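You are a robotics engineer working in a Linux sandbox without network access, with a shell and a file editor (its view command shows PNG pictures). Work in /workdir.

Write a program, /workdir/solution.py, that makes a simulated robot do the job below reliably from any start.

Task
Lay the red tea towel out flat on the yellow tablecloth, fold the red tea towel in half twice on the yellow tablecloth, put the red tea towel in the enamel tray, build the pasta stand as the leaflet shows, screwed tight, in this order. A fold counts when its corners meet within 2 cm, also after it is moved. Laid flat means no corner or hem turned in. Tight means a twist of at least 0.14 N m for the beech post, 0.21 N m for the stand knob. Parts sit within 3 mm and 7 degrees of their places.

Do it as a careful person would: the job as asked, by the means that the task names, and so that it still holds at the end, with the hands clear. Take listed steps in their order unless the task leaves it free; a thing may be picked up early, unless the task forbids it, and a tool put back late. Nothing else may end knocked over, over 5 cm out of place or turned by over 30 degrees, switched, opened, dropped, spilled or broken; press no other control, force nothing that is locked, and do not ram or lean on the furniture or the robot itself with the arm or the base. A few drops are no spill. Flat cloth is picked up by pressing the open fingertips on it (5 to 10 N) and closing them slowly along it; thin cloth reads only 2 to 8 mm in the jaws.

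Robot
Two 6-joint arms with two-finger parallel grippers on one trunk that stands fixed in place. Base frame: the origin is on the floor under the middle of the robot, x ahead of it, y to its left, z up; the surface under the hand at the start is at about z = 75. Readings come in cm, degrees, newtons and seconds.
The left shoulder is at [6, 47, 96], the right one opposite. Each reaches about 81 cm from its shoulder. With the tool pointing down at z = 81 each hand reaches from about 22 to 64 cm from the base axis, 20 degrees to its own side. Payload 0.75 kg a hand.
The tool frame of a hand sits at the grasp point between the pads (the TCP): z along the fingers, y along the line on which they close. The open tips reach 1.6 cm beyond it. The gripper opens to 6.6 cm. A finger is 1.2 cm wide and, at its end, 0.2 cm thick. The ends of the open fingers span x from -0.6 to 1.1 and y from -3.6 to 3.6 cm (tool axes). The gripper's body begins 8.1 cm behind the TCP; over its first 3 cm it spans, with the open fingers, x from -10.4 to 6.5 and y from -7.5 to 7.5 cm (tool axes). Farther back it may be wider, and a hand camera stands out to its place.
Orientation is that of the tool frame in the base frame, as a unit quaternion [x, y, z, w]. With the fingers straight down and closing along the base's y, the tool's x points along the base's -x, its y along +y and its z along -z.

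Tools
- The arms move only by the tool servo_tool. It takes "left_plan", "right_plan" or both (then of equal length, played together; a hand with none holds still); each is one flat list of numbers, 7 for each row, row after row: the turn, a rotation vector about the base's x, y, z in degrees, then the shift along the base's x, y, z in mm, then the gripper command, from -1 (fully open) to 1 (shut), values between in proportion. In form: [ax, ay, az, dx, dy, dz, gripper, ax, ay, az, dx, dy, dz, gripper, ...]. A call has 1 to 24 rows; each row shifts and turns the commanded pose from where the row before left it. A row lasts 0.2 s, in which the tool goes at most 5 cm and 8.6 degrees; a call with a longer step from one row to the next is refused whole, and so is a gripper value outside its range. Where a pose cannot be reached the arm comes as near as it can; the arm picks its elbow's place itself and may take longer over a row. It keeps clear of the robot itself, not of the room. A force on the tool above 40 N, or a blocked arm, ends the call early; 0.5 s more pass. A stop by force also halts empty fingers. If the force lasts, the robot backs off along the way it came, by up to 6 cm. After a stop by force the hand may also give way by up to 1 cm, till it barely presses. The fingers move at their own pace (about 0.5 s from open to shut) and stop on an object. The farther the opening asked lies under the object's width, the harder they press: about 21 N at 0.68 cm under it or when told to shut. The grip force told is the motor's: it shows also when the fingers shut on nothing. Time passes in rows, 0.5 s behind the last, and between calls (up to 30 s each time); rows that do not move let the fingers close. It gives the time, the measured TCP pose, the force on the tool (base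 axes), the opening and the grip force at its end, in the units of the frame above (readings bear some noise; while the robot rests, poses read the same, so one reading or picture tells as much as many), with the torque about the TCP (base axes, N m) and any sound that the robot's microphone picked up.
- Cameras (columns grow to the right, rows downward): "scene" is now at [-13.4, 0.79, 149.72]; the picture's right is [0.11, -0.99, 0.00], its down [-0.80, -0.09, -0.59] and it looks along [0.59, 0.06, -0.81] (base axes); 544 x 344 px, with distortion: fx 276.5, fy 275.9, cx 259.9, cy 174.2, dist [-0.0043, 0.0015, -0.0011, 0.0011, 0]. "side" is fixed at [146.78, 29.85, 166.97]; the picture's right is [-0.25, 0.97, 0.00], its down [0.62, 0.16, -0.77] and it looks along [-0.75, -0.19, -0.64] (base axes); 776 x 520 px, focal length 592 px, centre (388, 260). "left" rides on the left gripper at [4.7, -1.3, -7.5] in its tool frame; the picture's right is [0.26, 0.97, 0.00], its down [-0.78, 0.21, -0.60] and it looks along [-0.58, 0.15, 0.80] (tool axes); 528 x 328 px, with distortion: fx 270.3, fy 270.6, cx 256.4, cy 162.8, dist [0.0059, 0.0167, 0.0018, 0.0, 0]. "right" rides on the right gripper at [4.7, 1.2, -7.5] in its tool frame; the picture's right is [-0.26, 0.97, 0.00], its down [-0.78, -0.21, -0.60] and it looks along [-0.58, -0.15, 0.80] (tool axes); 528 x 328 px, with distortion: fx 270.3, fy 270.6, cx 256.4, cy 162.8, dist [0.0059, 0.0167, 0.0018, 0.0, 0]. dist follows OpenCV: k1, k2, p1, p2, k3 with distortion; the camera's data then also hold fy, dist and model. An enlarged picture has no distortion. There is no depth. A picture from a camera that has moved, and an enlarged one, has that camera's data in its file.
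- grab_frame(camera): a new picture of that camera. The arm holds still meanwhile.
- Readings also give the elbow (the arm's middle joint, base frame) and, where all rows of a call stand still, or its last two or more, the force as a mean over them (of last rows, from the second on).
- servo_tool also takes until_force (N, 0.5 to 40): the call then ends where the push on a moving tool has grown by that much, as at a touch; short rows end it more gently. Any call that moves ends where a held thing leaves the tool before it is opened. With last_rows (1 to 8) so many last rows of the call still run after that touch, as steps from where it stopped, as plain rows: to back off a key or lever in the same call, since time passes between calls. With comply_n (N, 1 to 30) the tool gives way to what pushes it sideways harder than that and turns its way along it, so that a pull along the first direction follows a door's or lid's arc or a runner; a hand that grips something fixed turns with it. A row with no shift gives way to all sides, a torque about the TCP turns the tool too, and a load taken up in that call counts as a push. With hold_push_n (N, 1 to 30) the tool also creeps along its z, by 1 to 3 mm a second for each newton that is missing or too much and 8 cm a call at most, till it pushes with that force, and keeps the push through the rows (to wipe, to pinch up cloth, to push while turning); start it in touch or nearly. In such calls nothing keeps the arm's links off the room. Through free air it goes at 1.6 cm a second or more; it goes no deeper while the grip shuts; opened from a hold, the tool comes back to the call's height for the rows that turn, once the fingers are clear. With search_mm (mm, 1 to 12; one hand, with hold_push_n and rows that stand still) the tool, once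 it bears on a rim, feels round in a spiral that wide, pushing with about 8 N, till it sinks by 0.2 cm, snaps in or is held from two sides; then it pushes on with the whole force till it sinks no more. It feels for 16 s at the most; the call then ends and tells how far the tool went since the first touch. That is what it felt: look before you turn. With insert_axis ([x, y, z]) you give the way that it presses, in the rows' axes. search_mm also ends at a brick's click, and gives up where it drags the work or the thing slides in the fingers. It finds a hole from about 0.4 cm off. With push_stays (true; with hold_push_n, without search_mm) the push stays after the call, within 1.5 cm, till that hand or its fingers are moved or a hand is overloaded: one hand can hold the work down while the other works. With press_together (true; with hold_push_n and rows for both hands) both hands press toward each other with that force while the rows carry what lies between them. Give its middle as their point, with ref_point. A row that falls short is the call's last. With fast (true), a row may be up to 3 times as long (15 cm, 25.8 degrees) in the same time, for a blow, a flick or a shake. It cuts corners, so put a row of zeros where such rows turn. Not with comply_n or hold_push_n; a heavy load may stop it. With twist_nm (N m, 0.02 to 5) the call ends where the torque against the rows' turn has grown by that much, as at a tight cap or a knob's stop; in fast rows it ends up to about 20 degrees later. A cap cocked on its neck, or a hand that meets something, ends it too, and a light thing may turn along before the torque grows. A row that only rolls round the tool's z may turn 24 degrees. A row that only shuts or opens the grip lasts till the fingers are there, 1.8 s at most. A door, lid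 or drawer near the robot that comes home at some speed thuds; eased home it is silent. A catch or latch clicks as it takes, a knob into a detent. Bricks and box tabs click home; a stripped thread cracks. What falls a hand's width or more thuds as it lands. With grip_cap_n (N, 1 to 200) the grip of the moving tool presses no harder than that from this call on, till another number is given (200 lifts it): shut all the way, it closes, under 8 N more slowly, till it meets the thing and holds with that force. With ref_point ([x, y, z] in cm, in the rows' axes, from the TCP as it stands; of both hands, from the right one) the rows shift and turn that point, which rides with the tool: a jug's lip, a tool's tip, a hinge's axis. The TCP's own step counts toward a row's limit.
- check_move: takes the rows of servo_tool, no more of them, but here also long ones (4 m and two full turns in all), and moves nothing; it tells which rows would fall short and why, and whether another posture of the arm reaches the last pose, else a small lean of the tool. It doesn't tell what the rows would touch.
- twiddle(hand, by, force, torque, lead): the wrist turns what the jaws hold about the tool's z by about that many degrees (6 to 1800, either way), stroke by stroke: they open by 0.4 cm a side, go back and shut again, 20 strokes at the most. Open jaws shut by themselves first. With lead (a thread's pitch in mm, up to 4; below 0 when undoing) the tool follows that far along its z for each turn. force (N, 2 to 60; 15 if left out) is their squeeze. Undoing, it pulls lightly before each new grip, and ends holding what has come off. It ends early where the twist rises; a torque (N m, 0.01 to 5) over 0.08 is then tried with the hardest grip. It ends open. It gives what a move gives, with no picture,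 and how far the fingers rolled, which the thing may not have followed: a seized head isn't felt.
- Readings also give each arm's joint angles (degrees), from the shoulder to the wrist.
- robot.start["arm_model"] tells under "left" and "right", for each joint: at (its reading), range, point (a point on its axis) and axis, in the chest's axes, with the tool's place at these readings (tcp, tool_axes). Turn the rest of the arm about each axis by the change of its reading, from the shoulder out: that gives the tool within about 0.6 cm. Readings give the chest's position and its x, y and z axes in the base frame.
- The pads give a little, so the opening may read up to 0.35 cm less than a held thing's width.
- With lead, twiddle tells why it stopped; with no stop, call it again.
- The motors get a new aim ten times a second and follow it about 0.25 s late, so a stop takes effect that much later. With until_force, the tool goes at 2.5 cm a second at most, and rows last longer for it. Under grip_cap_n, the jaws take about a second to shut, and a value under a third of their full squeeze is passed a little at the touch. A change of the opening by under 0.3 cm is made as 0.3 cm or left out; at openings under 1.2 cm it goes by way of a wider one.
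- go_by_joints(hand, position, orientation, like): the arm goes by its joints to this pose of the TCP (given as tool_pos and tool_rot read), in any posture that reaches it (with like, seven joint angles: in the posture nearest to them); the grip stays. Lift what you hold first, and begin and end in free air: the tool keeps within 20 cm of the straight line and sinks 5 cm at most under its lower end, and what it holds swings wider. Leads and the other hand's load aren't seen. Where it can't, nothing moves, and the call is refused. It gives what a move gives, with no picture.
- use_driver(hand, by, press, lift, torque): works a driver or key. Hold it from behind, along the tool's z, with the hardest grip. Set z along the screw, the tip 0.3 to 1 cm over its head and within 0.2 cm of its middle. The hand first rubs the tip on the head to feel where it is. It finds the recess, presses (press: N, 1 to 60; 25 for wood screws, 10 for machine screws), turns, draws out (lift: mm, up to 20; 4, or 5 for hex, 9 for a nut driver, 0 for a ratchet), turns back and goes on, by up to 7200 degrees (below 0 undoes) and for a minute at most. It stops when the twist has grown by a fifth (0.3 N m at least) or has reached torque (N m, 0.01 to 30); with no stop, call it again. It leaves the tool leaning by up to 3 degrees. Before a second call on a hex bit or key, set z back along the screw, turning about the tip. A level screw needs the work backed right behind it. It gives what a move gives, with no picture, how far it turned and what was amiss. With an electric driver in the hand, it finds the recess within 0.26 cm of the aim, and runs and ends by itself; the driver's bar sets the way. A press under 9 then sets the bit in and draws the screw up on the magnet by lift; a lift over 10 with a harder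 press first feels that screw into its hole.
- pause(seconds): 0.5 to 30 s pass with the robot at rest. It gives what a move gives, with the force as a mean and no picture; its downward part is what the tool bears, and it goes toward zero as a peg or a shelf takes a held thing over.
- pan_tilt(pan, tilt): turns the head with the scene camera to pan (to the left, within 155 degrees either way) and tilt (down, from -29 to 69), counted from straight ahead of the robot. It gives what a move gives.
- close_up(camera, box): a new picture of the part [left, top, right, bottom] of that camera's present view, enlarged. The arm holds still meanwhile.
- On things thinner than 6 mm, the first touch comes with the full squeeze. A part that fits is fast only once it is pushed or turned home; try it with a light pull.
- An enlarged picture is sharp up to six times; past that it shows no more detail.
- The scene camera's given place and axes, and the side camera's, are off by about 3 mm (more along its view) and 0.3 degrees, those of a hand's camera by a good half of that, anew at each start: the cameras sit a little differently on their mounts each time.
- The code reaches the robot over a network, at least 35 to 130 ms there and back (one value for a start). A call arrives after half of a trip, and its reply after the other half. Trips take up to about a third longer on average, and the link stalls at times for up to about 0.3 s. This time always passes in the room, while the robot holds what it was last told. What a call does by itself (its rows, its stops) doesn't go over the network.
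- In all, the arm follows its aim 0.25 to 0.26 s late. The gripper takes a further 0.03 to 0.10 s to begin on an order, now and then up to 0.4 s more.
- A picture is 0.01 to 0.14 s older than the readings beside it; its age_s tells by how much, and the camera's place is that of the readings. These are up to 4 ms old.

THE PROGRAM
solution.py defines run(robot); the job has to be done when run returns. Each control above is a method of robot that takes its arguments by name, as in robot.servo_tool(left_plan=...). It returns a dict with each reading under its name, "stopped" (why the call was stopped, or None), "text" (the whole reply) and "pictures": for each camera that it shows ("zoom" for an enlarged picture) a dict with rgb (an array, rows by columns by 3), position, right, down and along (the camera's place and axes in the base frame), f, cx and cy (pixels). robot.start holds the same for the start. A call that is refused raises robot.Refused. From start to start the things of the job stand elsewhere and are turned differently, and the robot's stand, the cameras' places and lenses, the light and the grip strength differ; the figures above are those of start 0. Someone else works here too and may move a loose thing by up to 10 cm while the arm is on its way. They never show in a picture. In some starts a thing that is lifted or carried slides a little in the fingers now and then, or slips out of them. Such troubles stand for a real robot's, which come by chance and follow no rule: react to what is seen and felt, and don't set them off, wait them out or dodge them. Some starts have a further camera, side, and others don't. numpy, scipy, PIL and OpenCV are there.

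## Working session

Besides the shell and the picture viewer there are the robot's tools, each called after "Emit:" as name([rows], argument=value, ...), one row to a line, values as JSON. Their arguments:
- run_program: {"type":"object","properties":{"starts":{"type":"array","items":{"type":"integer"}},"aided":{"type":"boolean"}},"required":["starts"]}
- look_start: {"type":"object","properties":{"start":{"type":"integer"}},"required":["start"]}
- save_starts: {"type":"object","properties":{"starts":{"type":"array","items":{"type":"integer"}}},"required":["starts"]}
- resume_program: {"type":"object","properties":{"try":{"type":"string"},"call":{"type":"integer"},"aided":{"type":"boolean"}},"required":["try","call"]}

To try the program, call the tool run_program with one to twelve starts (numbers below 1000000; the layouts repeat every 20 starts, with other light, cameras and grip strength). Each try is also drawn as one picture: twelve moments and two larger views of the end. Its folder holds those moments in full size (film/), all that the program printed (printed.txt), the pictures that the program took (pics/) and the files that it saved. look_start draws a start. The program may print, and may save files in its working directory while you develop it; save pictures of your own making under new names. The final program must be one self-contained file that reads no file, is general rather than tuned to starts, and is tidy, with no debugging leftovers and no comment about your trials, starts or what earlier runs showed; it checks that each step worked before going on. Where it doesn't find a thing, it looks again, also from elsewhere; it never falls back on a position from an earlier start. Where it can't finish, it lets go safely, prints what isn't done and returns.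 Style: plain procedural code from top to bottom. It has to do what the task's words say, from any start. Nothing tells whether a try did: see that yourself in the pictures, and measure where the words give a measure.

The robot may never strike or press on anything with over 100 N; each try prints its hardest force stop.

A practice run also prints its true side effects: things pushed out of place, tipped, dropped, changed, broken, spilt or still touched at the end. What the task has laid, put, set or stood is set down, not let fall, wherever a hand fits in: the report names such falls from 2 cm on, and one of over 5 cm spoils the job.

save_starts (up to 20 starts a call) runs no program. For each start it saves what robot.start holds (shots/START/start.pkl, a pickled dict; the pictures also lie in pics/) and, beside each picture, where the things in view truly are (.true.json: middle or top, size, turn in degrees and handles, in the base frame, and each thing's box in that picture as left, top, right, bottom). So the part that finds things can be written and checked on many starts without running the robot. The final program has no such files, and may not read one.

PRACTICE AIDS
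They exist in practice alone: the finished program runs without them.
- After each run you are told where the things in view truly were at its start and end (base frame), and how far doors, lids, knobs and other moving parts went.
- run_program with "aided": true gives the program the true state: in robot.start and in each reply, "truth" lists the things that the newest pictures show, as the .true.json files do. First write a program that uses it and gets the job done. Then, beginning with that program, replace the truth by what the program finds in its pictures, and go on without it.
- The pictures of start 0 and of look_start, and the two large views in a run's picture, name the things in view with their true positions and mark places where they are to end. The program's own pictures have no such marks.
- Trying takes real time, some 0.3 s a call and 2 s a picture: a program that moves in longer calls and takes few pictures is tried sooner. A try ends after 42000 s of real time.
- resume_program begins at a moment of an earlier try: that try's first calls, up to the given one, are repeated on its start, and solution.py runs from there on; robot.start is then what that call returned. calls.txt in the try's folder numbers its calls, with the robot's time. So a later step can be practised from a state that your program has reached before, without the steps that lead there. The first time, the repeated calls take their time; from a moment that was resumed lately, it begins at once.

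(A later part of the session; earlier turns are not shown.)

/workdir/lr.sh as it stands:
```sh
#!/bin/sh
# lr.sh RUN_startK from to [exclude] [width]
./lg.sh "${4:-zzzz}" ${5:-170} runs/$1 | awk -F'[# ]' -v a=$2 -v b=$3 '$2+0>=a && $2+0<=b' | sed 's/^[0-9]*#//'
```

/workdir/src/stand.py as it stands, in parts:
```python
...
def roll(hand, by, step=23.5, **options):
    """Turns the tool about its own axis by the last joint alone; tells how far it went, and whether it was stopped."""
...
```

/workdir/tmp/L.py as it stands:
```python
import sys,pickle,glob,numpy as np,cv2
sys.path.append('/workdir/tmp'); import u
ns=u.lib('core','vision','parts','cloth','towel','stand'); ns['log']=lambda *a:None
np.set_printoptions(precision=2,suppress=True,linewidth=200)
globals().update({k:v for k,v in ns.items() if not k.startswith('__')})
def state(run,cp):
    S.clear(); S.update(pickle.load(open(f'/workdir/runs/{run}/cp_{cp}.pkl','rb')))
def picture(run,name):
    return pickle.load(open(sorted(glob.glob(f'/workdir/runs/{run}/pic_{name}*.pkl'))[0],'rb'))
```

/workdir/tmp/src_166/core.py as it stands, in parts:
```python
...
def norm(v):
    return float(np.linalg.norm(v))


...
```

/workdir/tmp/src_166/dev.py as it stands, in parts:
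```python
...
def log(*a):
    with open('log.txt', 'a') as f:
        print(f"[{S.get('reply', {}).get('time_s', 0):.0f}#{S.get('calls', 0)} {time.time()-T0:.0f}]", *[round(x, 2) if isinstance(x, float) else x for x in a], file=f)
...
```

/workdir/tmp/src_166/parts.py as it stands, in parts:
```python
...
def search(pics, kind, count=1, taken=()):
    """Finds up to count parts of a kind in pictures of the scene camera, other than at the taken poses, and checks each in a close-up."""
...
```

View /workdir/tmp/m.png

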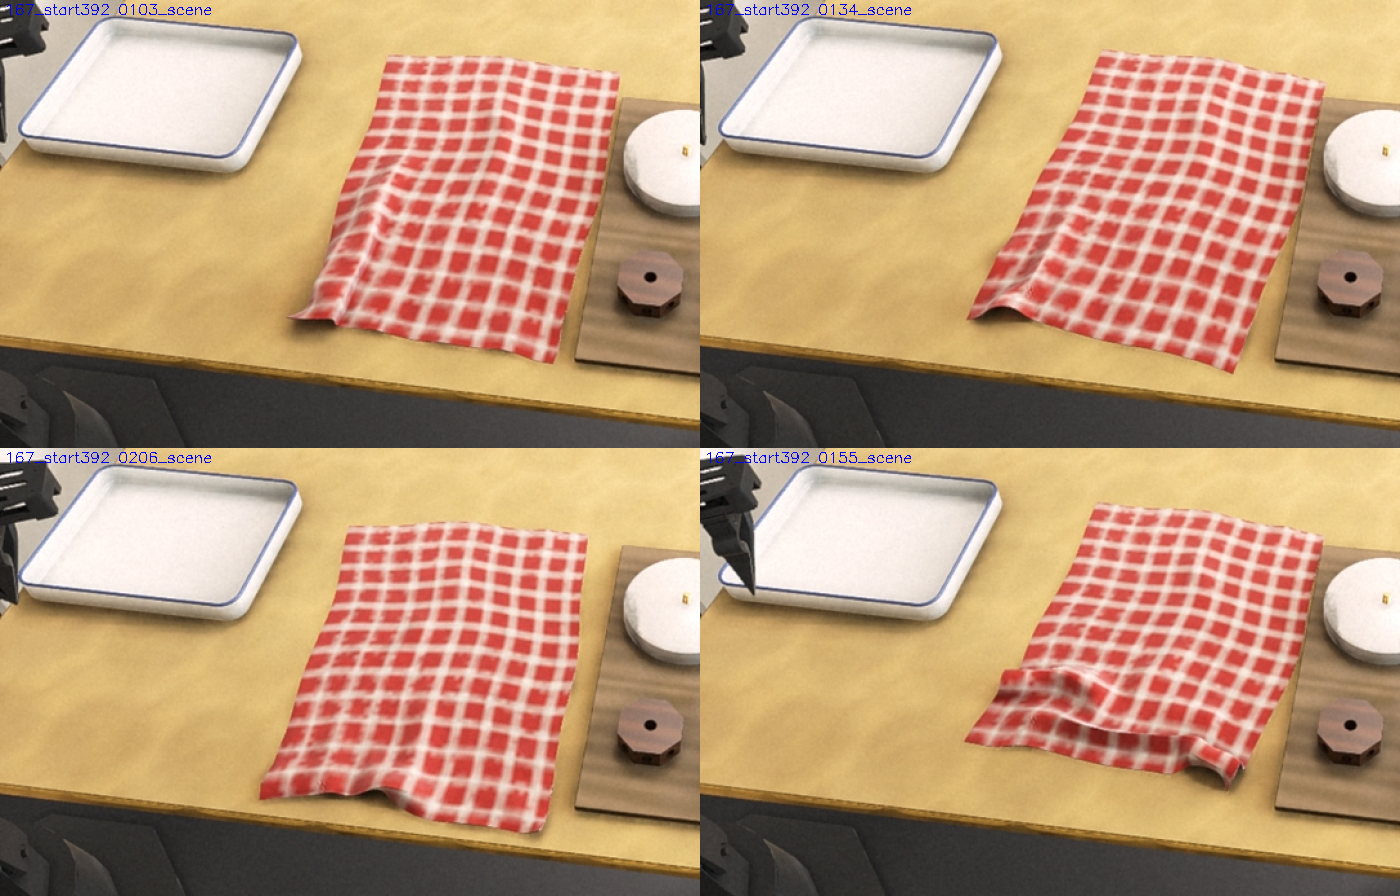

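```bash
cd /workdir && cat src/cloth.py; cat tmp/fp.py
```

```text
# ---------------------------------------------------------------- seeing the towel

AREA, CELL = ((16, 80), (-2, 88)), 0.2
TOWEL, STRIPE = (38.0, 28.0), 3.0
TRAY, RIM = (24.6, 19.1), 2.9


def disc(radius):
    n = 2 * int(round(radius / CELL)) + 1
    return cv2.getStructuringElement(cv2.MORPH_ELLIPSE, (n, n))


def cells(points):
    """Rows and columns in a map of the area."""
    return (np.asarray(points)[..., :2] - vec(AREA[0][0], AREA[1][0])) / CELL


def places(cells, z=TABLE):
    xy = np.asarray(cells) * CELL + vec(AREA[0][0], AREA[1][0])
    return np.concatenate([xy, np.full_like(xy[..., :1], z)], -1)


def largest(mask):
    """The outline of the largest patch of a map, as rows and columns."""
    outlines = cv2.findContours(mask.astype(np.uint8), cv2.RETR_EXTERNAL, cv2.CHAIN_APPROX_NONE)[0]
    return max(outlines, key=cv2.contourArea)[:, 0, ::-1] if outlines else np.zeros((0, 2), int)


def filled(outline, like):
    return cv2.fillPoly(np.zeros(like.shape[:2], np.uint8), [np.round(outline[:, ::-1]).astype(np.int32)], 1) > 0


def tints(rgb, shown):
    """How much redder, bluer and lighter than the tablecloth each place is."""
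    r, g, b = np.log(cv2.GaussianBlur(rgb.astype(np.float32) + 6, (0, 0), 0.7)).transpose(2, 0, 1)
    yellow = shown & (r - g < 0.35) & (g - b > 0.2) & (r > 4.7)
    return [c - np.median(c[yellow if yellow.any() else shown]) for c in (r - g, b - g, r)]


def table_map(pic, z=TABLE + 0.2):
    """Maps of where the picture shows the towel, the part of it between its red stripes, and the bare tablecloth."""
    rgb, _, shown = top_view(pic, z, CELL, AREA)
    redder, bluer, lighter = tints(rgb, shown)
    red = shown & (redder > 0.3) & (bluer > 0.12) & (lighter > -1.1)
    checks = largest(cv2.morphologyEx(red.astype(np.uint8), cv2.MORPH_CLOSE, disc(1.3)))
    towel = core = np.zeros_like(red)
    if len(checks) > 40:
        core = filled(checks, red)
        near = cv2.dilate(core.astype(np.uint8), disc(1.8)) > 0
        usual = np.median(bluer[core])
        glare = np.interp(rgb[..., 1], (222, 245), (0, 0.1))
        pale = (bluer > 0.55 * usual + glare) & (bluer < usual + 0.09) & (lighter > -0.33)
        towel = filled(largest(cv2.morphologyEx((core | near & pale).astype(np.uint8), cv2.MORPH_OPEN, disc(0.2))), red)
    bare = shown & (abs(redder) < 0.2) & (bluer < 0.13 + 0.25 * np.minimum(lighter, 0))
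    return dict(towel=towel, checks=core, bare=bare, shown=shown, tints=(redder, bluer, lighter))


def four_corners(outline):
    """The four points of an outline that span the most of it, counter-clockwise from above."""
    hull = outline[ConvexHull(outline).vertices].astype(float)
    gap = hull[None] - hull[:, None]
    side = gap[:, :, None, 0] * gap[:, None, :, 1] - gap[:, :, None, 1] * gap[:, None, :, 0]
    a, c = np.unravel_index(np.argmax(side.max(2) - side.min(2)), side.shape[:2])
    return hull[[a, side[a, c].argmin(), c, side[a, c].argmax()]]


def open_corner(m, where):
    """Where the four corners of the twice folded towel are, judged by its creases, and the bearing of its stripes; where is the map of it."""
    points, red = places(np.argwhere(where)), m["tints"][0][where]
    yaw = max(range(25, 115), key=lambda yaw: abs((red - red.mean()) @ np.exp(2j * np.pi / STRIPE * points @ rot(yaw * UP))).sum())
    creases = np.percentile(points @ rot(yaw * UP), 4, axis=0)
    return rot(yaw * UP) @ (creases + vec(TOWEL[0] / 2 - 1.2, TOWEL[1] / 2 - 1.2, 0)), yaw


def corner_at(outline, guess, a, b):
    """The corner near guess whose edges leave it along a and b, and how much of its tip is missing; or None."""
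    near = outline[np.linalg.norm(outline - guess, axis=1) < 10]
    if len(near) < 30:
        return None
    tip, sides = near[np.argmin(near @ (a + b))], []
    for along, inward in ((a, b), (b, a)):
        far, off = (outline - tip) @ along, (outline - tip) @ inward
        on = (far > 3) & (far < 8) & (abs(off) < 3)
        if on.sum() < 12:
            return None
        slope, first = np.polyfit(far[on], off[on], 1)
        sides.append((tip + first * inward, along + slope * inward))
    (p, u), (q, v) = sides
    corner = p + u * np.linalg.lstsq(np.c_[u, -v], q - p, rcond=None)[0][0]
    return corner, np.linalg.norm(near - corner, axis=1).min()


def sharp_corners(outline, corners):
    """The corners of a four-sided outline more exactly, and how much is missing of their tips."""
    found = [corner_at(outline, corners[k], unit(corners[k - 1] - corners[k]), unit(corners[k - 3] - corners[k])) or (corners[k], 9.0) for k in range(4)]
    return np.array([p if cut < 2 else corner for (p, cut), corner in zip(found, corners)]), vec(*(cut for _, cut in found))


def sides_of(corners):
    return np.linalg.norm(np.roll(corners, -1, 0) - corners, axis=1)


def edge_at(outline, point, inward):
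    """Where the line through point along inward enters the outline."""
    along = ((outline - point) @ inward)[abs((outline - point) @ np.cross(UP, inward)) < 0.8]
    need(len(along), "the towel's edge is not to be seen")
    return point + along.min() * inward


def stripes_at(m, edge, inward, deep):
    """How the towel's stripes lie that deep inside a point of its edge: a complex number that turns once as they shift inward by one."""
    off, red = places(np.argwhere(m["towel"]), edge[2]) - edge, m["tints"][0][m["towel"]]
    weights = np.exp(-np.sum((off - deep * inward) ** 2, 1) / 2.9)
    return np.average((red - np.average(red, weights=weights)) * np.exp(2j * np.pi * (off @ inward) / STRIPE), weights=weights)


def stripes_along(towel, k):
    """The same for the whole edge of the flat towel that begins at its corner k."""
    a, b = towel["corners"][k:k + 2]
    inward = np.cross(UP, unit(b - a))
    return np.mean([stripes_at(towel["map"], edge_at(towel["outline"], point, inward), inward, 2) for point in np.linspace(a, b, 10)[1:-1]])


def step_in(m, tint, axis, box):
    """Where along that axis within the box a tint rises the most."""
    seen = cv2.erode((m["shown"] & ~m["towel"]).astype(np.uint8), disc(1.0)) > 0
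    (top, left), (bottom, right) = cells(box).astype(int)
    steps = (cv2.Sobel(cv2.GaussianBlur(tint, (0, 0), 1.5), -1, axis, 1 - axis) * seen)[top:bottom, left:right]
    return box[0][axis] + CELL * np.argmax(steps.mean(1 - axis))


def free_area(m):
    """Where the table begins along x, and where the board with the stand's parts ends along y."""
    _, bluer, lighter = m["tints"]
    return step_in(m, lighter, 0, ((17, 8), (30, 60))) + 0.3, step_in(m, lighter / 3 - bluer, 1, ((30, -1), (56, 20))) + 0.3


def tray_in(pic):
    """The middle of the tray and the way its length points, found by its blue rim; or None."""
    m = table_map(pic, TABLE + RIM)
    redder, bluer, lighter = m["tints"]
    blue = cv2.morphologyEx(bluer - redder - lighter / 3, cv2.MORPH_TOPHAT, disc(0.8))
    blue = np.minimum(blue, 0.2) * (m["shown"] & ~m["towel"] & (bluer > 0.2) & (cv2.dilate(lighter, disc(0.8)) > -0.6))
    tries = []
    for yaw in range(-45, 135, 3):
        rim = np.zeros((161, 161), np.float32)
        rim[tuple(np.round(80 + border(ORIGIN, yaw, TRAY, 2)[:, :2] / CELL).astype(int).T)] = 1
        fit = cv2.filter2D(cv2.GaussianBlur(blue, (0, 0), 2), -1, rim, borderType=cv2.BORDER_CONSTANT)
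        tries.append((places(cv2.minMaxLoc(fit)[3][::-1]), yaw))
    for blur in (2, 0.6):
        scores = sample(cv2.GaussianBlur(blue, (0, 0), blur), cells([border(*t, TRAY, 2) for t in tries])[..., ::-1]).mean(1)
        best, line = tries[np.argmax(scores)], np.arange(-4, 5) * 0.12
        tries = [(best[0] + vec(x, y, 0), best[1] + 5 * a) for x in line for y in line for a in line]
    log('rim', float(scores.max()))
    return best if scores.max() > 0.09 else None


def rectangle(middle, yaw, size):
    """Corners counter-clockwise from the near right one."""
    return middle + np.array([a * size[0] * heading(yaw) + b * size[1] * heading(yaw + 90) for a, b in ((-1, -1), (1, -1), (1, 1), (-1, 1))]) / 2


def border(middle, yaw, size, gap=0.0):
    """Points along the sides of a rectangle, but not within gap of its corners."""
    corners = rectangle(middle, yaw, size)
    ends = [(a + gap * unit(b - a), b - gap * unit(b - a)) for a, b in zip(corners, np.roll(corners, -1, 0))]
    return np.vstack([np.linspace(a, b, 14) for a, b in ends])


import sys,json,glob,cv2,numpy as np
sys.path.append('/workdir/tmp')
from L import *
def fpic(run,n):
    f=glob.glob(f'/workdir/runs/{run}/pics/{int(n):03d}_*.png')[0]
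    d=json.load(open(f[:-4]+'.json'));d['rgb']=cv2.imread(f)[...,::-1].copy();return d
```

```bash
cd /workdir && cat > tmp/fl2.py <<'E'
import re,glob,sys,numpy as np
rows=[]
for f in sorted(glob.glob('/workdir/runs/16[457]_start*/log.txt')):
    L=open(f).read().split('\n'); last=None
    for i,l in enumerate(L):
        if 'flat?' in l:
            s=[x for x in L[:i] if '] seen' in x][-1]
            if 'open' not in s: continue
            key=s.split('] ',1)[1].split('open')[0]
            if key==last: continue
            last=key
            t=np.array([[float(v) for v in p.split()[-3:]] for p in key.split('|')[:4]])
            op=float(re.search(r'open ([\d.]+)',s)[1]); top=float(re.search(r'top ([\d.]+)',s)[1])
            v=[float(x) for x in re.findall(r'-?[\d.]+(?:e-?\d+)?',l.split('flat?')[1])]
            sh,cut,ar=np.array(v[:4]),np.array(v[4:8]),v[8]
            ts=np.sort(np.linalg.norm(np.roll(t,-1,0)-t,axis=1))
            ok=max(cut.max()-1.3,sh.max()-2.2)<0 and ar>.9
            if ar>.8: rows.append((op,f.split('/')[3],re.search(r'#(\d+)',l)[1],ok,sh,cut,ar,top,ts,t[:,2].max()))
np.set_printoptions(precision=1,suppress=True,floatmode='fixed')
for r in sorted(rows,key=lambda r:-r[0]):
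    if not r[3]: print(*r)
print(sum(r[3] for r in rows),'accepted', np.percentile([r[4] for r in rows if r[3]],(10,50,90),axis=0), np.percentile([r[6] for r in rows if r[3]],(10,50,90))*100)
E
python3 tmp/fl2.py
```

```text
1.0 164_start320 100 False [ 0.5 -0.0  2.2  2.4] [0.4 0.2 0.2 0.3] 0.92 76.6 [23.8 27.9 37.8 38.0] 75.4
1.0 164_start323 663 False [ 1.6 -0.1  0.8  1.0] [1.5 0.2 1.0 0.2] 0.93 77.3 [26.3 27.2 35.7 37.4] 77.3
1.0 164_start323 731 False [ 3.8 -0.0  0.5  0.8] [9.0 0.3 1.1 0.4] 0.94 77.5 [24.9 27.1 35.3 37.3] 77.5
1.0 164_start323 820 False [ 3.2 -0.3  0.3  0.3] [2.0 0.4 0.9 0.5] 0.94 77.4 [26.4 27.3 36.5 37.9] 77.4
1.0 164_start323 986 False [3.7 0.0 1.0 0.8] [2.1 0.4 0.7 0.4] 0.93 77.4 [25.8 27.3 35.9 37.5] 77.4
1.0 164_start323 1083 False [ 4.5 -0.1  0.7  0.3] [9.0 0.4 0.8 0.5] 0.94 76.4 [24.3 27.2 35.0 37.8] 75.8
1.0 165_start353 163 False [1.4 2.8 2.4 1.1] [0.9 0.2 0.1 0.2] 0.91 76.4 [26.9 27.5 35.9 37.4] 76.3
1.0 167_start392 134 False [0.7 0.5 3.7 2.1] [0.0 0.4 0.1 0.0] 0.93 76.8 [26.1 27.4 37.7 37.9] 75.1
1.0 167_start396 182 False [ 1.1  0.0  1.3 -0.3] [1.3 0.2 0.2 0.2] 0.96 76.3 [27.5 27.7 37.2 37.5] 76.3
0.99 164_start323 935 False [1.2 0.6 0.9 0.8] [1.6 0.4 0.6 0.3] 0.92 77.1 [26.7 26.8 35.9 37.9] 77.1
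0.99 164_start323 1034 False [ 1.4 -0.1  0.9  1.1] [1.5 0.2 1.1 0.8] 0.93 76.7 [25.0 27.0 35.3 37.6] 76.7
0.99 164_start327 157 False [ 1.8  0.6  2.2 -0.5] [1.1 0.1 0.2 2.0] 0.91 76.4 [25.0 27.7 36.2 36.6] 75.7
0.99 165_start341 115 False [ 0.6 -0.3  2.8  2.8] [0.7 0.5 0.1 0.4] 0.93 76.6 [22.9 28.0 37.4 37.6] 75.9
0.99 165_start343 103 False [ 0.4 -0.1  1.7  2.9] [0.3 0.4 0.2 0.1] 0.93 76.6 [23.8 27.6 37.4 37.7] 75.2
0.99 167_start387 125 False [0.5 0.1 2.2 3.6] [0.2 0.1 0.0 0.2] 0.92 76.9 [24.1 28.0 37.9 37.9] 75.2
0.99 167_start395 109 False [0.8 0.4 2.4 1.8] [0.2 0.3 0.2 0.2] 0.92 76.7 [27.6 27.6 36.5 38.1] 75.1
0.98 164_start334 134 False [0.9 0.2 3.5 4.4] [0.5 0.3 0.1 0.1] 0.89 78.1 [23.8 27.8 34.1 38.0] 75.1
0.98 164_start339 106 False [0.5 0.4 2.6 2.8] [0.3 0.4 0.1 0.0] 0.92 76.7 [23.5 27.4 37.3 38.1] 75.3
0.98 165_start340 100 False [ 0.4 -0.1  2.4  2.3] [0.7 0.7 0.2 0.1] 0.93 76.8 [24.2 27.7 37.6 37.6] 75.5
0.98 165_start352 117 False [ 0.6 -0.0  2.3  3.4] [0.3 0.5 0.2 0.4] 0.91 76.7 [23.7 27.8 37.5 37.7] 75.3
0.98 167_start392 103 False [1.0 0.2 2.3 3.9] [0.1 0.2 0.2 0.3] 0.9 77.3 [25.3 27.8 36.4 38.0] 76.0
0.98 167_start392 206 False [0.5 0.0 3.7 1.6] [0.7 0.3 0.2 0.1] 0.91 76.8 [26.8 27.9 33.8 37.7] 76.0
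0.97 164_start323 102 False [ 0.8 -0.1  2.6  5.0] [0.2 0.5 0.1 0.1] 0.9 77.4 [19.9 28.2 37.2 37.8] 75.1
0.95 165_start346 103 False [0.5 0.0 2.7 3.3] [0.2 0.1 0.1 0.3] 0.91 78.1 [21.5 27.6 37.4 38.0] 75.8
0.94 164_start334 103 False [1.1 0.2 3.2 4.5] [0.4 0.3 0.2 0.4] 0.86 76.9 [19.8 27.8 37.6 37.7] 75.4
0.92 164_start323 745 False [ 4.6 -0.4  1.5  4.3] [0.1 0.3 1.2 0.8] 0.87 77.0 [24.0 27.1 30.2 36.2] 77.0
0.92 165_start358 157 False [ 0.3 -0.2  4.3  4.6] [0.1 0.3 0.5 0.1] 0.86 77.3 [20.4 27.8 36.3 37.8] 75.2
0.91 167_start384 103 False [0.5 0.2 5.1 5.2] [0.1 0.3 0.3 0.2] 0.83 77.6 [20.0 27.7 35.6 37.9] 75.3
0.91 167_start392 155 False [7.5 0.2 4.7 1.6] [0.1 0.5 0.1 0.1] 0.85 77.6 [26.1 27.8 34.0 34.2] 75.1
0.91 167_start396 107 False [4.6 0.3 6.5 2.0] [0.2 0.1 0.1 0.2] 0.83 75.5 [25.9 27.8 34.3 34.9] 75.1
0.9 164_start323 613 False [ 4.4 -0.1  7.9  1.1] [3.3 0.2 1.1 0.8] 0.82 77.4 [24.3 25.5 27.1 34.1] 77.2
0.9 165_start353 109 False [1.8 5.6 2.9 0.4] [0.1 0.2 3.1 1.3] 0.81 77.6 [26.2 27.2 30.6 37.8] 75.1
0.89 164_start338 125 False [0.6 3.1 5.6 4.3] [0.3 0.1 0.1 0.1] 0.83 77.6 [20.7 27.1 33.4 37.9] 75.7
0.89 165_start358 125 False [0.4 1.4 5.3 4.3] [0.1 0.2 0.1 0.1] 0.84 77.0 [20.8 27.1 34.6 38.1] 75.1
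35 accepted [[ 0.4 -0.1  1.0  0.5]
 [ 0.8  0.1  1.4  0.9]
 [ 1.1  0.5  1.8  1.4]] [93.0 94.0 95.6]
```

```bash
cd /workdir && ./lr.sh 167_start392 136 156 | cut -c1-210; grep -n "does not reach" -B22 -A6 src/core.py | sed -n 1,90p; cat tmp/lat.py; cat tmp/L.py
```

```text
136 seen 25.4 14.8 75.1 | 63.1 11.2 75.1 | 65.2 38.5 75.1 | 27.6 40.8 75.1 | open 1.0 top 76.8 seen (25.1 14.4) (62.4 11.0) (63.4 38.5) (29.2 40.0)
138 vacated 0.0
140 bear left [30.6 35.5 74.9] t-0.76 o6.49 F[-0. -0.2 8.4] right [27.6 16.4 75.2] t-0.65 o6.59 F[-0.9 -4. 4.3]
141 bear left [30.6 35.5 74.9] t-0.69 o6.53 F[-1.7 -0.4 13.8] right [27.7 16.5 75.2] t-0.71 o6.59 F[-2. -5.8 7.8]
141 pressed left [30.6 35.5 74.9] t-0.69 o6.53 F[-1.7 -0.4 13.8] right [27.7 16.5 75.2] t-0.71 o6.59 F[-2. -5.8 7.8]
142 bear left [32.8 35.3 75.] t0.34 o1.1 F[-7.1 3.2 9.6] right [29.7 16.7 75.3] t-0.68 o1.36 F[-5.6 -6.6 8.5]
143 bear left [32.9 35.3 75.] t0.26 o0.26 F[-2.4 -0. 4.7] right [29.7 16.7 75.3] t-0.70 o1.36 F[-1.2 3.3 8.4]
144 bear left [32.9 35.3 75.] t0.26 o0.26 F[-2.6 -0.1 5.2] right [30. 16.4 75.3] t-0.60 o1.39 F[-0.9 2.4 7.2]
145 bear left [32.9 35.3 75.] t0.24 o0.26 F[-2.6 0.2 5.1] right [30.3 16.4 75.3] t-0.54 o1.39 F[0.7 3.7 7.3]
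146 bear left [32.9 35.3 75.] t0.24 o0.26 F[-2.9 0.3 5.2] right [30.3 16.4 75.3] t-0.45 o2.17 F[-1.1 0.9 5.4]
148 bear left [32.9 35.3 75.] t0.22 o0.26 F[-2.4 -0.1 4.8] right [31. 17.8 75.3] t-0.70 o1.26 F[-3. -7.4 6.2]
148 STEPPED right 1.26
149 bear left [32.9 35.3 75.] t0.22 o0.26 F[-3.3 1.1 4.3] right [30.9 17.8 75.3] t-0.72 o2.15 F[0.6 2.7 7.5]
151 bear left [32.9 35.3 75.] t0.21 o0.26 F[-2.3 0.1 4.6] right [31.5 19.2 75.3] t-0.98 o1.39 F[1.5 3.1 10.]
151 STEPPED right 1.39
152 bear left [32.9 35.3 75.] t0.21 o0.26 F[-2.1 -0.3 4.7] right [31.3 19.2 75.3] t-1.16 o2.18 F[-1.5 -3. 10.4]
152 AGAIN the right arm does not reach [31.0, 20.0, 77.0]
155 seen 28.3 16.1 75.1 | 62.2 11.3 75.1 | 64.3 39.0 75.1 | 30.4 42.1 75.1 | open 0.91 top 77.6 seen (31.1 14.2) (61.5 11.0) (62.6 38.9) (29.3 40.5)
155 flat? [7.46 0.16 4.68 1.63] [0.07 0.48 0.07 0.13] 0.85
156 seen 28.3 16.1 75.1 | 62.2 11.3 75.1 | 64.3 39.0 75.1 | 30.4 42.1 75.1 | open 0.91 top 77.6 seen (31.1 14.2) (61.5 11.0) (62.6 38.9) (29.3 40.6)
265-    for hand, run in runs.items():
266-        slack = targets[hand][-1] - S["q"][hand]
267-        followed = (abs(run) > 0.7) | ((S["q"][hand] - ways[hand][-1] + run) * np.sign(run) > 0.1) & (abs(run) > 0.03)
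268-        if not reply["stopped"]:
269-            S["slack"][hand] = np.where(followed, PLAY * np.sign(run), np.clip(slack, -PLAY, PLAY)) if free else slack
270-        if S["q"][hand][2] < 17:  # a straight elbow might go on to bend the wrong way
271-            log('STRAIGHT', hand, S["q"][hand], ways[hand][-1])
272-            go_to(hand, ways[hand][-1] + max(32 - ways[hand][-1][2], 0) * vec(0, -0.5, 1, 0, -0.5, 0))
273-    return reply
274-
275-
276-def lines(paths, step=3.0, within=0.7):
277-    """Joint angles along straight lines from where the tools are through their poses, {hand: [(p, R), ...]}, in step."""
278-    paths = {hand: [pose(hand), *poses] for hand, poses in paths.items()}
279-    ways = {hand: [S["q"][hand]] for hand in paths}
280-    for leg in range(1, min(map(len, paths.values()))):
281-        legs = {hand: (*path[leg - 1], path[leg][0] - path[leg - 1][0], rotvec(path[leg][1] @ path[leg - 1][1].T)) for hand, path in paths.items()}
282-        n = int(max(max(norm(by) / step, norm(turn) / min(max(7.5, 1.6 * step), 4 * step)) for _, _, by, turn in legs.values())) + 1
283-        for hand, (p, R, by, turn) in legs.items():
284-            for k in range(1, n + 1):
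285-                q, reached = inverse(hand, p + by * k / n, rot(turn * k / n) @ R, ways[hand][-1])
286-                if not reached and norm(actual(hand, q)[0] - p - by * k / n) > within:
287:                    raise Failed(f"the {hand} arm does not reach {np.round(p + by).tolist()}")
288-                ways[hand].append(q)
289-    return {hand: way[1:] for hand, way in ways.items()}
290-
291-
292-def carry(paths, step=2.5, least=0.08, within=0.7, **options):
293-    """Takes what the hands hold along their paths, and tells whether they still hold it."""
--
328-def leaning(hand, point, R, toward, spare=2.0, grip_point=ORIGIN):
329-    """The tool pose with grip_point (tool axes) at point, leaning from R toward a heading as far as the reach asks."""
330-    for lean in range(0, 80, 2):
331-        axes = rot(lean * heading(toward - 90)) @ R
332-        if norm(point - axes @ (grip_point + 20 * UP) - shoulder(hand)) < REACH - spare:
333-            break
334-    return point - axes @ grip_point, axes
335-
336-
337-def column(hand, q, height, step):
338-    """Joint angles that take the tool straight up from where it is at q to height."""
339-    p, R, _ = actual(hand, q)
340-    way = [q]
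341-    for z in np.linspace(p[2], height, int(max(height - p[2], 0) / step + 0.9) + 1)[1:]:
342-        way.append(inverse(hand, drawn_in(hand, at_height(p, z), R), R, way[-1])[0])
343-    return way
344-
345-
346-def route(hand, p, R, height, step):
347-    """Joint angles that take the tool up to height, across by the joints, and down to the pose."""
348-    goal = posture(hand, np.array(p, float), R)
349-    if goal is None:
350:        raise Failed(f"the {hand} arm does not reach {np.round(p).tolist()}")
351-    way, down = column(hand, S["q"][hand], height, step), column(hand, goal, height, step)[::-1]
352-    q0, a, b = way[-1], actual(hand, way[-1])[0], actual(hand, down[0])[0]
353-    n = int(max(1.2 * norm(b - a) / step, abs(down[0] - q0).max() / (2 * step))) + 1
354-    for k in range(1, n + 1):
355-        q = q0 + (down[0] - q0) * k / n
356-        here, axes, _ = actual(hand, q)
import sys,glob,re,numpy as np
def nums(s): return np.array([float(x) for x in re.findall(r'-?\d+\.?\d*(?:e[-+]\d+)?',s)])
f=lambda a:' '.join('%4.1f'%x for x in a)
rows=[]
for run in sys.argv[1:]:
  for d in sorted(glob.glob(f'/workdir/runs/{run}_start*')):
    on=False;r={}
    for l in open(d+'/log.txt'):
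        t=l.split('] ',1)[-1].strip()
        if 'checkpoint towel' in t: break
        if 'checkpoint drawn2' in t: on=True;r={}
        if not on: continue
        if t.startswith('near '): n=nums(t);v=np.r_[n[2:4]-n[:2],0];r['w']=np.linalg.norm(v);v/=r['w'];r['span']=n[4]
        elif t.startswith('drawn left'): r['dl']=nums(t)[:3]
        elif t.startswith('drawn ') : r['dc']=nums(t)[:12].reshape(4,3)
        elif t.startswith('low left'): r['hl']=nums(t)[:3]; r['hr']=nums(t.split('right')[1])[:3]
        elif t.startswith('low '): r['low']=nums(t)[:12].reshape(4,3)
        elif t.startswith('seen ') and 'low' in r and 'rel' not in r: r['rel']=nums(t)[:12].reshape(4,3)
        elif t.startswith('OVERLAP'): x=nums(t)[1:]; r.setdefault('o1',x[7:10]-x[6]); r['o2']=x[7:10]-x[6]
        elif t.startswith('tray [') : yaw=nums(t)[-1]
        elif t.startswith('in ') and '|' in t:
            c=nums(t)[:12].reshape(4,3); a=np.radians(yaw); R=np.array([[np.cos(a),-np.sin(a),0],[np.sin(a),np.cos(a),0],[0,0,1]])
            e=(c-c[0])@R; r['end']=-e[1:,0]; r['W']=max(np.linalg.norm(p-q) for p in c for q in c)
    r.setdefault('end',np.zeros(3)*np.nan);r.setdefault('W',np.nan)
    if 'o2' in r:
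        s=lambda c:(c[0]-c[1:])@v
        row=np.r_[r['w'],r['span'],(r['low'][0]-r['hl'])@v,(r['low'][0]-r['hr'])@v,s(r['low']),s(r['rel']),r['o1'],r['o2'],r['end'],r['W']];rows.append(row)
        print(d[-3:],f(row[:4]),'| low',f(row[4:7]),'| rel',f(row[7:10]),'| f2',f(row[10:13]),'| ev',f(row[13:16]),'| end',f(row[16:]))
a=np.array(rows);np.set_printoptions(precision=2,suppress=True,linewidth=200)
print(np.median(a,0));print(a.std(0));print(np.corrcoef(a.T)[17])
import sys,pickle,glob,numpy as np,cv2
sys.path.append('/workdir/tmp'); import u
ns=u.lib('core','vision','parts','cloth','towel','stand'); ns['log']=lambda *a:None
np.set_printoptions(precision=2,suppress=True,linewidth=200)
globals().update({k:v for k,v in ns.items() if not k.startswith('__')})
def state(run,cp):
    S.clear(); S.update(pickle.load(open(f'/workdir/runs/{run}/cp_{cp}.pkl','rb')))
def picture(run,name):
    return pickle.load(open(sorted(glob.glob(f'/workdir/runs/{run}/pic_{name}*.pkl'))[0],'rb'))
```

```bash
cd /workdir && python3 tmp/lat.py 164 165; python3 tmp/lat.py 167; cat tmp/w2.py | head -40
```

```text
320 18.4 13.7  4.7 18.4 | low  0.4  2.5  1.4 | rel  0.2  1.7  1.5 | f2  0.3  1.9  0.9 | ev  0.3  1.7  1.0 | end  0.5  2.3  1.3  2.4
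321 18.4 13.5  3.2 16.8 | low  0.2  0.9 -0.2 | rel  0.2  1.0 -0.9 | f2  0.2  1.1 -0.6 | ev  0.2  2.2 -0.1 | end  0.5  2.0  0.3  2.4
327 18.6 13.5  3.9 17.5 | low -0.2  1.2 -0.3 | rel -0.3  0.9 -0.4 | f2 -0.1  0.9 -1.0 | ev  0.1  1.2 -0.3 | end -0.7  0.7 -0.8  1.9
332 18.8 13.4  3.1 16.6 | low  0.1  2.2 -0.2 | rel  0.1  0.8 -0.8 | f2  0.1  0.9 -0.8 | ev  0.1  0.8 -0.6 | end  0.1  0.8 -0.5  1.7
333 19.8 12.6 -1.6 10.8 | low -5.2 -2.4 -4.1 | rel -5.1 -4.8 -5.3 | f2 -4.8 -4.7 -5.1 | ev -4.6 -4.7 -5.4 | end -1.1  0.4 -2.2  6.5
334 18.2 13.4  4.1 17.4 | low  0.3  1.4  0.8 | rel  0.2  1.5 -0.6 | f2  0.1  1.1 -1.1 | ev  0.1  0.7 -1.0 | end -1.9 -0.6 -2.4  3.0
335 17.6 13.4  4.1 17.5 | low  0.5  1.2  0.1 | rel  0.5  0.6 -0.2 | f2  0.5  0.5 -0.8 | ev  0.4  0.4 -0.6 | end  0.7  0.9  0.2  1.1
336 18.2 12.6  3.8 16.5 | low  0.5  1.2 -0.6 | rel  0.5  1.1 -0.3 | f2  0.5  1.1 -0.9 | ev  0.5  1.1 -0.3 | end  0.5  1.3  0.2  1.6
337 18.9 13.1  3.0 16.3 | low -0.2 -0.4 -0.1 | rel -0.3 -0.1  0.1 | f2  0.0  0.1 -0.4 | ev -0.2  0.1 -0.6 | end  0.1  0.7 -0.0  2.1
338 18.7 13.1  3.8 16.9 | low -0.5  0.5 -0.5 | rel -0.3 -0.0 -0.8 | f2 -0.4 -0.2 -1.2 | ev -0.3 -0.2 -1.1 | end -0.0 -0.0 -1.0  1.4
339 18.7 13.7  3.8 17.5 | low  0.2  1.8 -0.0 | rel  0.2  1.1 -0.2 | f2  0.4  1.2 -0.8 | ev  0.3  1.1 -0.5 | end  0.5  1.0 -0.2  1.4
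340 18.5 12.7  3.7 16.6 | low  0.7  1.4  0.3 | rel  0.7  1.5  0.0 | f2  0.6  1.1 -0.3 | ev  0.5  1.0 -0.4 | end  0.6  1.5  0.0  2.2
341 18.8 13.4  3.4 16.6 | low -0.2  0.8  0.3 | rel -0.0  0.6 -0.4 | f2 -0.1  0.2 -0.7 | ev  0.0  0.3 -0.6 | end  0.2  0.7 -0.1  1.8
343 18.8 13.6  3.6 17.2 | low  0.5  1.0  0.2 | rel  0.5  0.8 -0.4 | f2  0.6  0.7 -0.5 | ev  0.6  0.7 -0.5 | end  0.7  1.2 -0.3  1.8
344 17.9 13.1  4.8 18.0 | low  0.4  1.3 -0.0 | rel  0.4  0.9 -0.3 | f2  0.4  0.8 -0.8 | ev  0.4  0.8 -0.5 | end  0.3  1.0 -0.3  1.6
345 18.5 13.0  4.0 16.8 | low  0.1  1.1  0.7 | rel  0.1  0.6  0.2 | f2 -0.1  0.3 -0.4 | ev -0.1  0.1 -0.1 | end  0.2  0.5  0.2  1.2
346 18.5 13.8  3.9 17.5 | low  0.3  1.9  0.6 | rel  0.3  0.5  0.1 | f2  0.1  0.3 -0.7 | ev  0.1  0.3 -0.7 | end  0.3  0.7 -0.2  1.4
352 18.0 13.3  5.0 18.2 | low -0.3  2.0  0.8 | rel -0.2  1.2  0.4 | f2 -0.3  1.3  0.2 | ev -0.2  1.3  0.2 | end  0.4  2.0  1.2  2.6
353 17.4 13.0  4.7 17.6 | low -0.2  1.5  0.5 | rel -0.2  0.8  0.4 | f2 -0.4  0.7 -0.7 | ev -0.3  0.6 -0.3 | end  0.5  2.0  0.7  2.2
354 18.3 12.9  4.5 17.3 | low  0.3  1.3  0.2 | rel  0.3  0.9  0.2 | f2  0.2  0.9 -0.1 | ev  0.1  0.7 -0.3 | end  0.3  1.3  0.4  1.5
357 18.6 13.2  4.1 17.3 | low -0.2  1.4  0.4 | rel -0.2  0.4 -0.4 | f2 -0.4  0.2 -1.0 | ev -0.3  0.2 -0.6 | end -0.0  0.6 -0.3  1.6
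358 18.4 13.4  4.0 17.3 | low  0.6  1.4  0.4 | rel  0.6  1.0  0.0 | f2  0.5  1.0 -0.5 | ev  0.5  1.0 -0.1 | end  0.6  1.6  0.2  2.0
[18.5  13.37  3.93 17.3   0.19  1.28  0.17  0.17  0.85 -0.26  0.1   0.85 -0.7   0.1   0.7  -0.5   0.29  0.95 -0.08  1.8 ]
[0.49 0.35 1.28 1.44 1.17 0.96 1.02 1.14 1.25 1.2  1.08 1.23 1.05 1.02 1.26 1.12 0.62 0.69 0.86 1.08]
[-0.39  0.07  0.3   0.29  0.24  0.36  0.27  0.23  0.32  0.4   0.25  0.4   0.46  0.25  0.45  0.46  0.7   1.    0.83 -0.06]
380 17.8 13.0  2.4 15.6 | low  1.0 -1.0 -1.8 | rel  0.8 -0.8 -1.7 | f2  0.7 -0.6 -1.6 | ev  0.6 -0.4 -1.4 | end  0.7 -0.5 -1.2  2.4
382 18.6 13.4  2.2 15.7 | low -0.0 -0.0 -1.1 | rel  0.0 -0.5 -1.5 | f2 -0.2 -0.7 -2.0 | ev -0.1 -0.6 -2.0 | end  0.5  0.5 -0.7  1.6
384 17.9 13.1  3.2 16.3 | low  0.2  0.4 -0.8 | rel  0.3  0.0 -0.6 | f2  0.3  0.1 -0.9 | ev  0.5  0.4 -0.3 | end  0.6  1.0  0.3  1.2
385 18.4 13.3  3.3 16.6 | low  0.2  1.0  0.1 | rel  0.0  0.5 -0.7 | f2  0.1  0.5 -0.8 | ev  0.1  0.4 -0.4 | end  0.3  0.7 -0.0  1.3
387 18.4 13.2  3.5 16.8 | low  0.8  1.0 -0.7 | rel  0.6  0.5 -0.6 | f2  0.5  0.4 -1.2 | ev  0.4  0.2 -0.7 | end  nan  nan  nan  nan
393 18.5 13.3  3.6 17.0 | low  0.3  1.0 -0.4 | rel  0.3  0.3 -0.7 | f2  0.4  0.2 -1.0 | ev  0.4  0.2 -1.0 | end  nan  nan  nan  nan
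395 18.5 13.3  3.5 16.8 | low  0.4  0.8 -0.0 | rel  0.4 -0.3 -0.1 | f2  0.3 -0.1 -0.4 | ev  0.2 -0.2  0.1 | end  nan  nan  nan  nan
396 18.6 13.0  3.1 16.1 | low  0.5  1.6 -0.6 | rel  0.3  1.0 -1.2 | f2  0.2  0.7 -1.5 | ev  0.2  0.7 -1.5 | end  nan  nan  nan  nan
397 18.4 12.9  3.5 16.4 | low  0.3  0.3 -1.0 | rel  0.3  0.2 -0.6 | f2  0.3  0.2 -1.1 | ev  0.5  0.2 -1.1 | end  0.8  1.0 -0.0  1.4
398 18.3 13.3  3.0 16.4 | low  0.4  0.5 -0.7 | rel  0.4  0.3 -0.9 | f2  0.3  0.2 -1.3 | ev  0.3  0.2 -0.7 | end  0.5  0.7 -0.2  1.9
399 18.6 13.0  3.5 15.7 | low -0.3  0.7  0.1 | rel -0.3  0.5 -0.1 | f2 -0.6  0.1 -0.7 | ev -0.7  0.1 -0.4 | end -0.2  0.6  0.1  2.3
[18.43 13.25  3.27 16.38  0.33  0.69 -0.68  0.33  0.3  -0.74  0.3   0.2  -1.1   0.3   0.2  -0.7    nan   nan   nan   nan]
[0.25 0.18 0.46 0.48 0.34 0.64 0.55 0.28 0.5  0.48 0.33 0.41 0.43 0.35 0.36 0.59  nan  nan  nan  nan]
[nan nan nan nan nan nan nan nan nan nan nan nan nan nan nan nan nan nan nan nan]
# w2.py RUN..: one block per start: fold1 swings, fold1 result, fold2 grips, fold2 swings, result, end in the packet's frame
import sys,glob,re,numpy as np
def nums(s): return np.array([float(x) for x in re.findall(r'-?\d+\.?\d*(?:e[-+]\d+)?',s)])
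f=lambda a:'/'.join('%.1f'%x for x in a)
for run in sys.argv[1:]:
  for d in sorted(glob.glob(f'/workdir/runs/{run}_start*')):
    sw={1:[],2:[]};ov={1:[],2:[]};fold=1;g=[];end=None;yaw=0;cl=''
    for l in open(d+'/log.txt'):
        if 'checkpoint towel' in l: break
        t=l.split('] ',1)[-1].strip()
        if 'checkpoint flat' in t: sw={1:[],2:[]};ov={1:[],2:[]};fold=1;g=[]
        if 'checkpoint even1' in t: fold=2
        if t.startswith('SWING'): n=nums(t); sw[fold].append(f(n[:2])+'>'+f(n[4:6]))
        elif t.startswith('OVERLAP'): ov[fold].append(nums(t)[1:])
        elif t.startswith('pinched left'): g.append(f([float(x) for x in re.findall(r' o([\d.]+)',t)][::-1]))
        elif 'STEPPED' in t: g.append('step')
        elif t.startswith('clamped left'): cl=re.findall(r' o([\d.]+)',t)[0]
        elif t.startswith('tray [') : yaw=nums(t)[-1]
        elif t.startswith('in ') and '|' in t:
            c=nums(t)[:12].reshape(4,3); a=np.radians(yaw); R=np.array([[np.cos(a),-np.sin(a),0],[np.sin(a),np.cos(a),0],[0,0,1]])
            e=(c-c[0])@R; end='W%.1f '%max(np.linalg.norm(p-q) for p in c for q in c)+' '.join('(%.1f %.1f %.1f)'%(-p[1],-p[0],p[2]) for p in e[1:])
    print(d.split('start')[-1],'grips',*g,'| F1',*sw[1])
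    o=ov[1]
    if len(o)>=4: print('    f1 seen short/over, true short/side:',' | '.join(f(x[:2])+' '+f([x[3]-x[2],x[5]-x[4]]) for x in o[1::2]),' F2',*sw[2])
    if ov[2]: print('    f2',' | '.join(f(x[:2])+' in '+f(x[3:6]-x[2])+' sd '+f(x[7:10]-x[6]) for x in (ov[2][0],ov[2][-1])),'clamp',cl,'END',end)
```

```bash
cd /workdir && python3 tmp/w2.py 164 165 167 | grep -E "^[0-9]|END" | sed -E 's/grips.*//; s/ +f2 .*\| /  /' | paste - - | cut -c1-200; ls runs/166_start361 | grep -v pkl
```

```text
320 	  0.7/0.3 in 0.1/-0.8/0.1 sd 0.3/1.7/1.0 clamp 0.53 END W2.4 (0.2 0.5 0.2) (-0.3 2.3 0.4) (0.8 1.3 1.3)
321 	  0.6/0.1 in 0.3/0.7/0.1 sd 0.2/2.2/-0.1 clamp 0.55 END W2.4 (0.2 0.5 0.2) (0.1 2.0 1.4) (0.6 0.3 1.2)
323 	327 
  0.9/-0.2 in 0.1/-0.4/0.8 sd 0.1/1.2/-0.3 clamp 0.53 END W1.9 (0.0 -0.7 1.4) (-0.0 0.7 1.7) (0.9 -0.8 1.1)	332 
  0.4/0.2 in -0.2/-0.8/-0.1 sd 0.1/0.8/-0.6 clamp 0.59 END W1.7 (-0.1 0.1 0.1) (-0.7 0.8 0.2) (0.4 -0.5 0.4)	333 
  -0.0/0.4 in 2.6/-0.2/4.4 sd -4.6/-4.7/-5.4 clamp 0.46 END W6.5 (-4.1 -1.1 0.0) (-5.8 0.4 3.0) (-2.1 -2.2 0.6)	334 
  1.4/-0.2 in 0.9/0.1/1.9 sd 0.1/0.7/-1.0 clamp 0.68 END W3.0 (-1.2 -1.9 1.9) (-1.8 -0.6 1.9) (0.1 -2.4 1.3)	335 
  0.5/0.0 in 0.0/-0.4/0.6 sd 0.4/0.4/-0.6 clamp 0.58 END W1.1 (0.0 0.7 0.2) (-0.2 0.9 0.6) (0.6 0.2 0.3)	336 
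  0.7/0.0 in 0.1/-0.1/0.6 sd 0.5/1.1/-0.3 clamp 0.61 END W1.6 (0.0 0.5 0.2) (0.0 1.3 0.6) (1.1 0.2 0.4)	337 
  0.8/0.4 in 0.2/-1.2/0.8 sd -0.2/0.1/-0.6 clamp 0.85 END W2.1 (0.4 0.1 0.2) (-1.1 0.7 0.2) (0.7 -0.0 1.2)	338 
  0.6/0.2 in 0.2/-0.3/1.0 sd -0.3/-0.2/-1.1 clamp 1.82 END W1.4 (0.1 -0.0 0.3) (0.1 -0.0 0.8) (0.7 -1.0 0.1)	339 
  0.5/-0.2 in 0.3/0.3/1.3 sd 0.3/1.1/-0.5 clamp 0.48 END W1.4 (0.1 0.5 0.0) (0.3 1.0 0.7) (1.1 -0.2 0.7)	340 
  0.7/0.4 in 0.1/-1.5/-0.2 sd 0.5/1.0/-0.4 clamp 0.53 END W2.2 (-0.1 0.6 0.2) (-1.5 1.5 0.4) (-0.1 0.0 0.9)	341 
  0.3/0.1 in 0.3/-0.9/0.6 sd 0.0/0.3/-0.6 clamp 0.56 END W1.8 (0.4 0.2 0.1) (-0.5 0.7 0.2) (0.7 -0.1 1.2)	342 
343 	  0.4/0.0 in -0.1/-1.0/0.6 sd 0.6/0.7/-0.5 clamp 0.49 END W1.8 (0.0 0.7 0.3) (-0.0 1.2 1.3) (0.6 -0.3 0.5)
344 	  0.6/0.2 in -0.1/-0.6/0.4 sd 0.4/0.8/-0.5 clamp 0.56 END W1.6 (0.0 0.3 0.5) (-0.1 1.0 1.2) (0.4 -0.3 0.6)
345 	  0.5/0.2 in 0.1/-0.5/0.1 sd -0.1/0.1/-0.1 clamp 0.56 END W1.2 (0.2 0.2 0.2) (-0.2 0.5 0.3) (0.9 0.2 0.5)
346 	  0.5/0.0 in 0.2/-0.9/0.3 sd 0.1/0.3/-0.7 clamp 0.68 END W1.4 (0.5 0.3 0.2) (-0.4 0.7 0.8) (0.6 -0.2 1.3)
352 	  0.7/0.0 in 0.3/-1.0/0.7 sd -0.2/1.3/0.2 clamp 0.86 END W2.6 (0.2 0.4 0.2) (-0.6 2.0 0.3) (1.1 1.2 2.0)
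353 	  0.6/0.2 in -0.5/-1.9/-1.1 sd -0.3/0.6/-0.3 clamp 0.51 END W2.2 (0.0 0.5 0.0) (-0.4 2.0 0.7) (0.8 0.7 0.3)
354 	  0.7/0.3 in 0.2/-0.4/0.7 sd 0.1/0.7/-0.3 clamp 0.51 END W1.5 (0.2 0.3 0.1) (0.1 1.3 0.7) (0.8 0.4 0.1)
357 	  0.5/-0.0 in 0.3/-0.1/0.6 sd -0.3/0.2/-0.6 clamp 0.72 END W1.6 (0.4 -0.0 0.5) (0.2 0.6 0.8) (1.1 -0.3 1.1)
358 	  0.5/0.0 in 0.1/-0.2/0.7 sd 0.5/1.0/-0.1 clamp 2.01 END W2.0 (0.2 0.6 0.4) (0.3 1.6 0.5) (1.5 0.2 -0.3)
380 	  0.6/-0.3 in 0.2/0.6/1.5 sd 0.6/-0.4/-1.4 clamp 0.59 END W2.4 (-0.1 0.7 0.1) (0.7 -0.5 0.2) (1.2 -1.2 0.8)
382 	  0.5/0.2 in -0.3/-0.3/0.3 sd -0.1/-0.6/-2.0 clamp 0.47 END W1.6 (-0.1 0.5 0.0) (-0.3 0.5 0.2) (0.7 -0.7 0.0)
384 	  0.4/-0.3 in 0.1/0.2/0.5 sd 0.5/0.4/-0.3 clamp 0.52 END W1.2 (0.1 0.6 0.0) (0.5 1.0 -0.1) (1.0 0.3 -0.5)
385 	  0.6/-0.2 in 0.2/-0.2/0.9 sd 0.1/0.4/-0.4 clamp 0.5 END W1.3 (0.2 0.3 0.1) (-0.1 0.7 0.6) (1.0 -0.0 0.3)
387 	  0.3/-0.2 in 0.1/-0.2/0.7 sd 0.4/0.2/-0.7 clamp 0.5 END None
392 	393 
  0.7/0.2 in 0.3/-0.1/0.7 sd 0.4/0.2/-1.0 clamp 0.51 END None	395 
  1.1/0.2 in 0.1/-0.5/0.8 sd 0.2/-0.2/0.1 clamp 0.55 END None	396 
  0.4/0.2 in 0.0/0.1/0.4 sd 0.2/0.7/-1.5 clamp  END None	397 
  0.5/-0.1 in 0.0/-0.1/0.8 sd 0.5/0.2/-1.1 clamp 0.58 END W1.4 (0.2 0.8 0.2) (0.0 1.0 0.3) (0.9 -0.0 0.6)	398 
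  0.5/-0.2 in -0.1/-0.1/1.4 sd 0.3/0.2/-0.7 clamp 1.66 END W1.9 (0.2 0.5 0.1) (0.7 0.7 -0.1) (1.9 -0.2 0.1)	399 
  0.7/0.6 in 0.2/-2.0/-0.3 sd -0.7/0.1/-0.4 clamp 0.53 END W2.3 (0.4 -0.2 0.2) (-1.5 0.6 1.2) (-0.3 0.1 1.1)	
calls.txt
film
film.png
pics
printed.txt
solution.py
```

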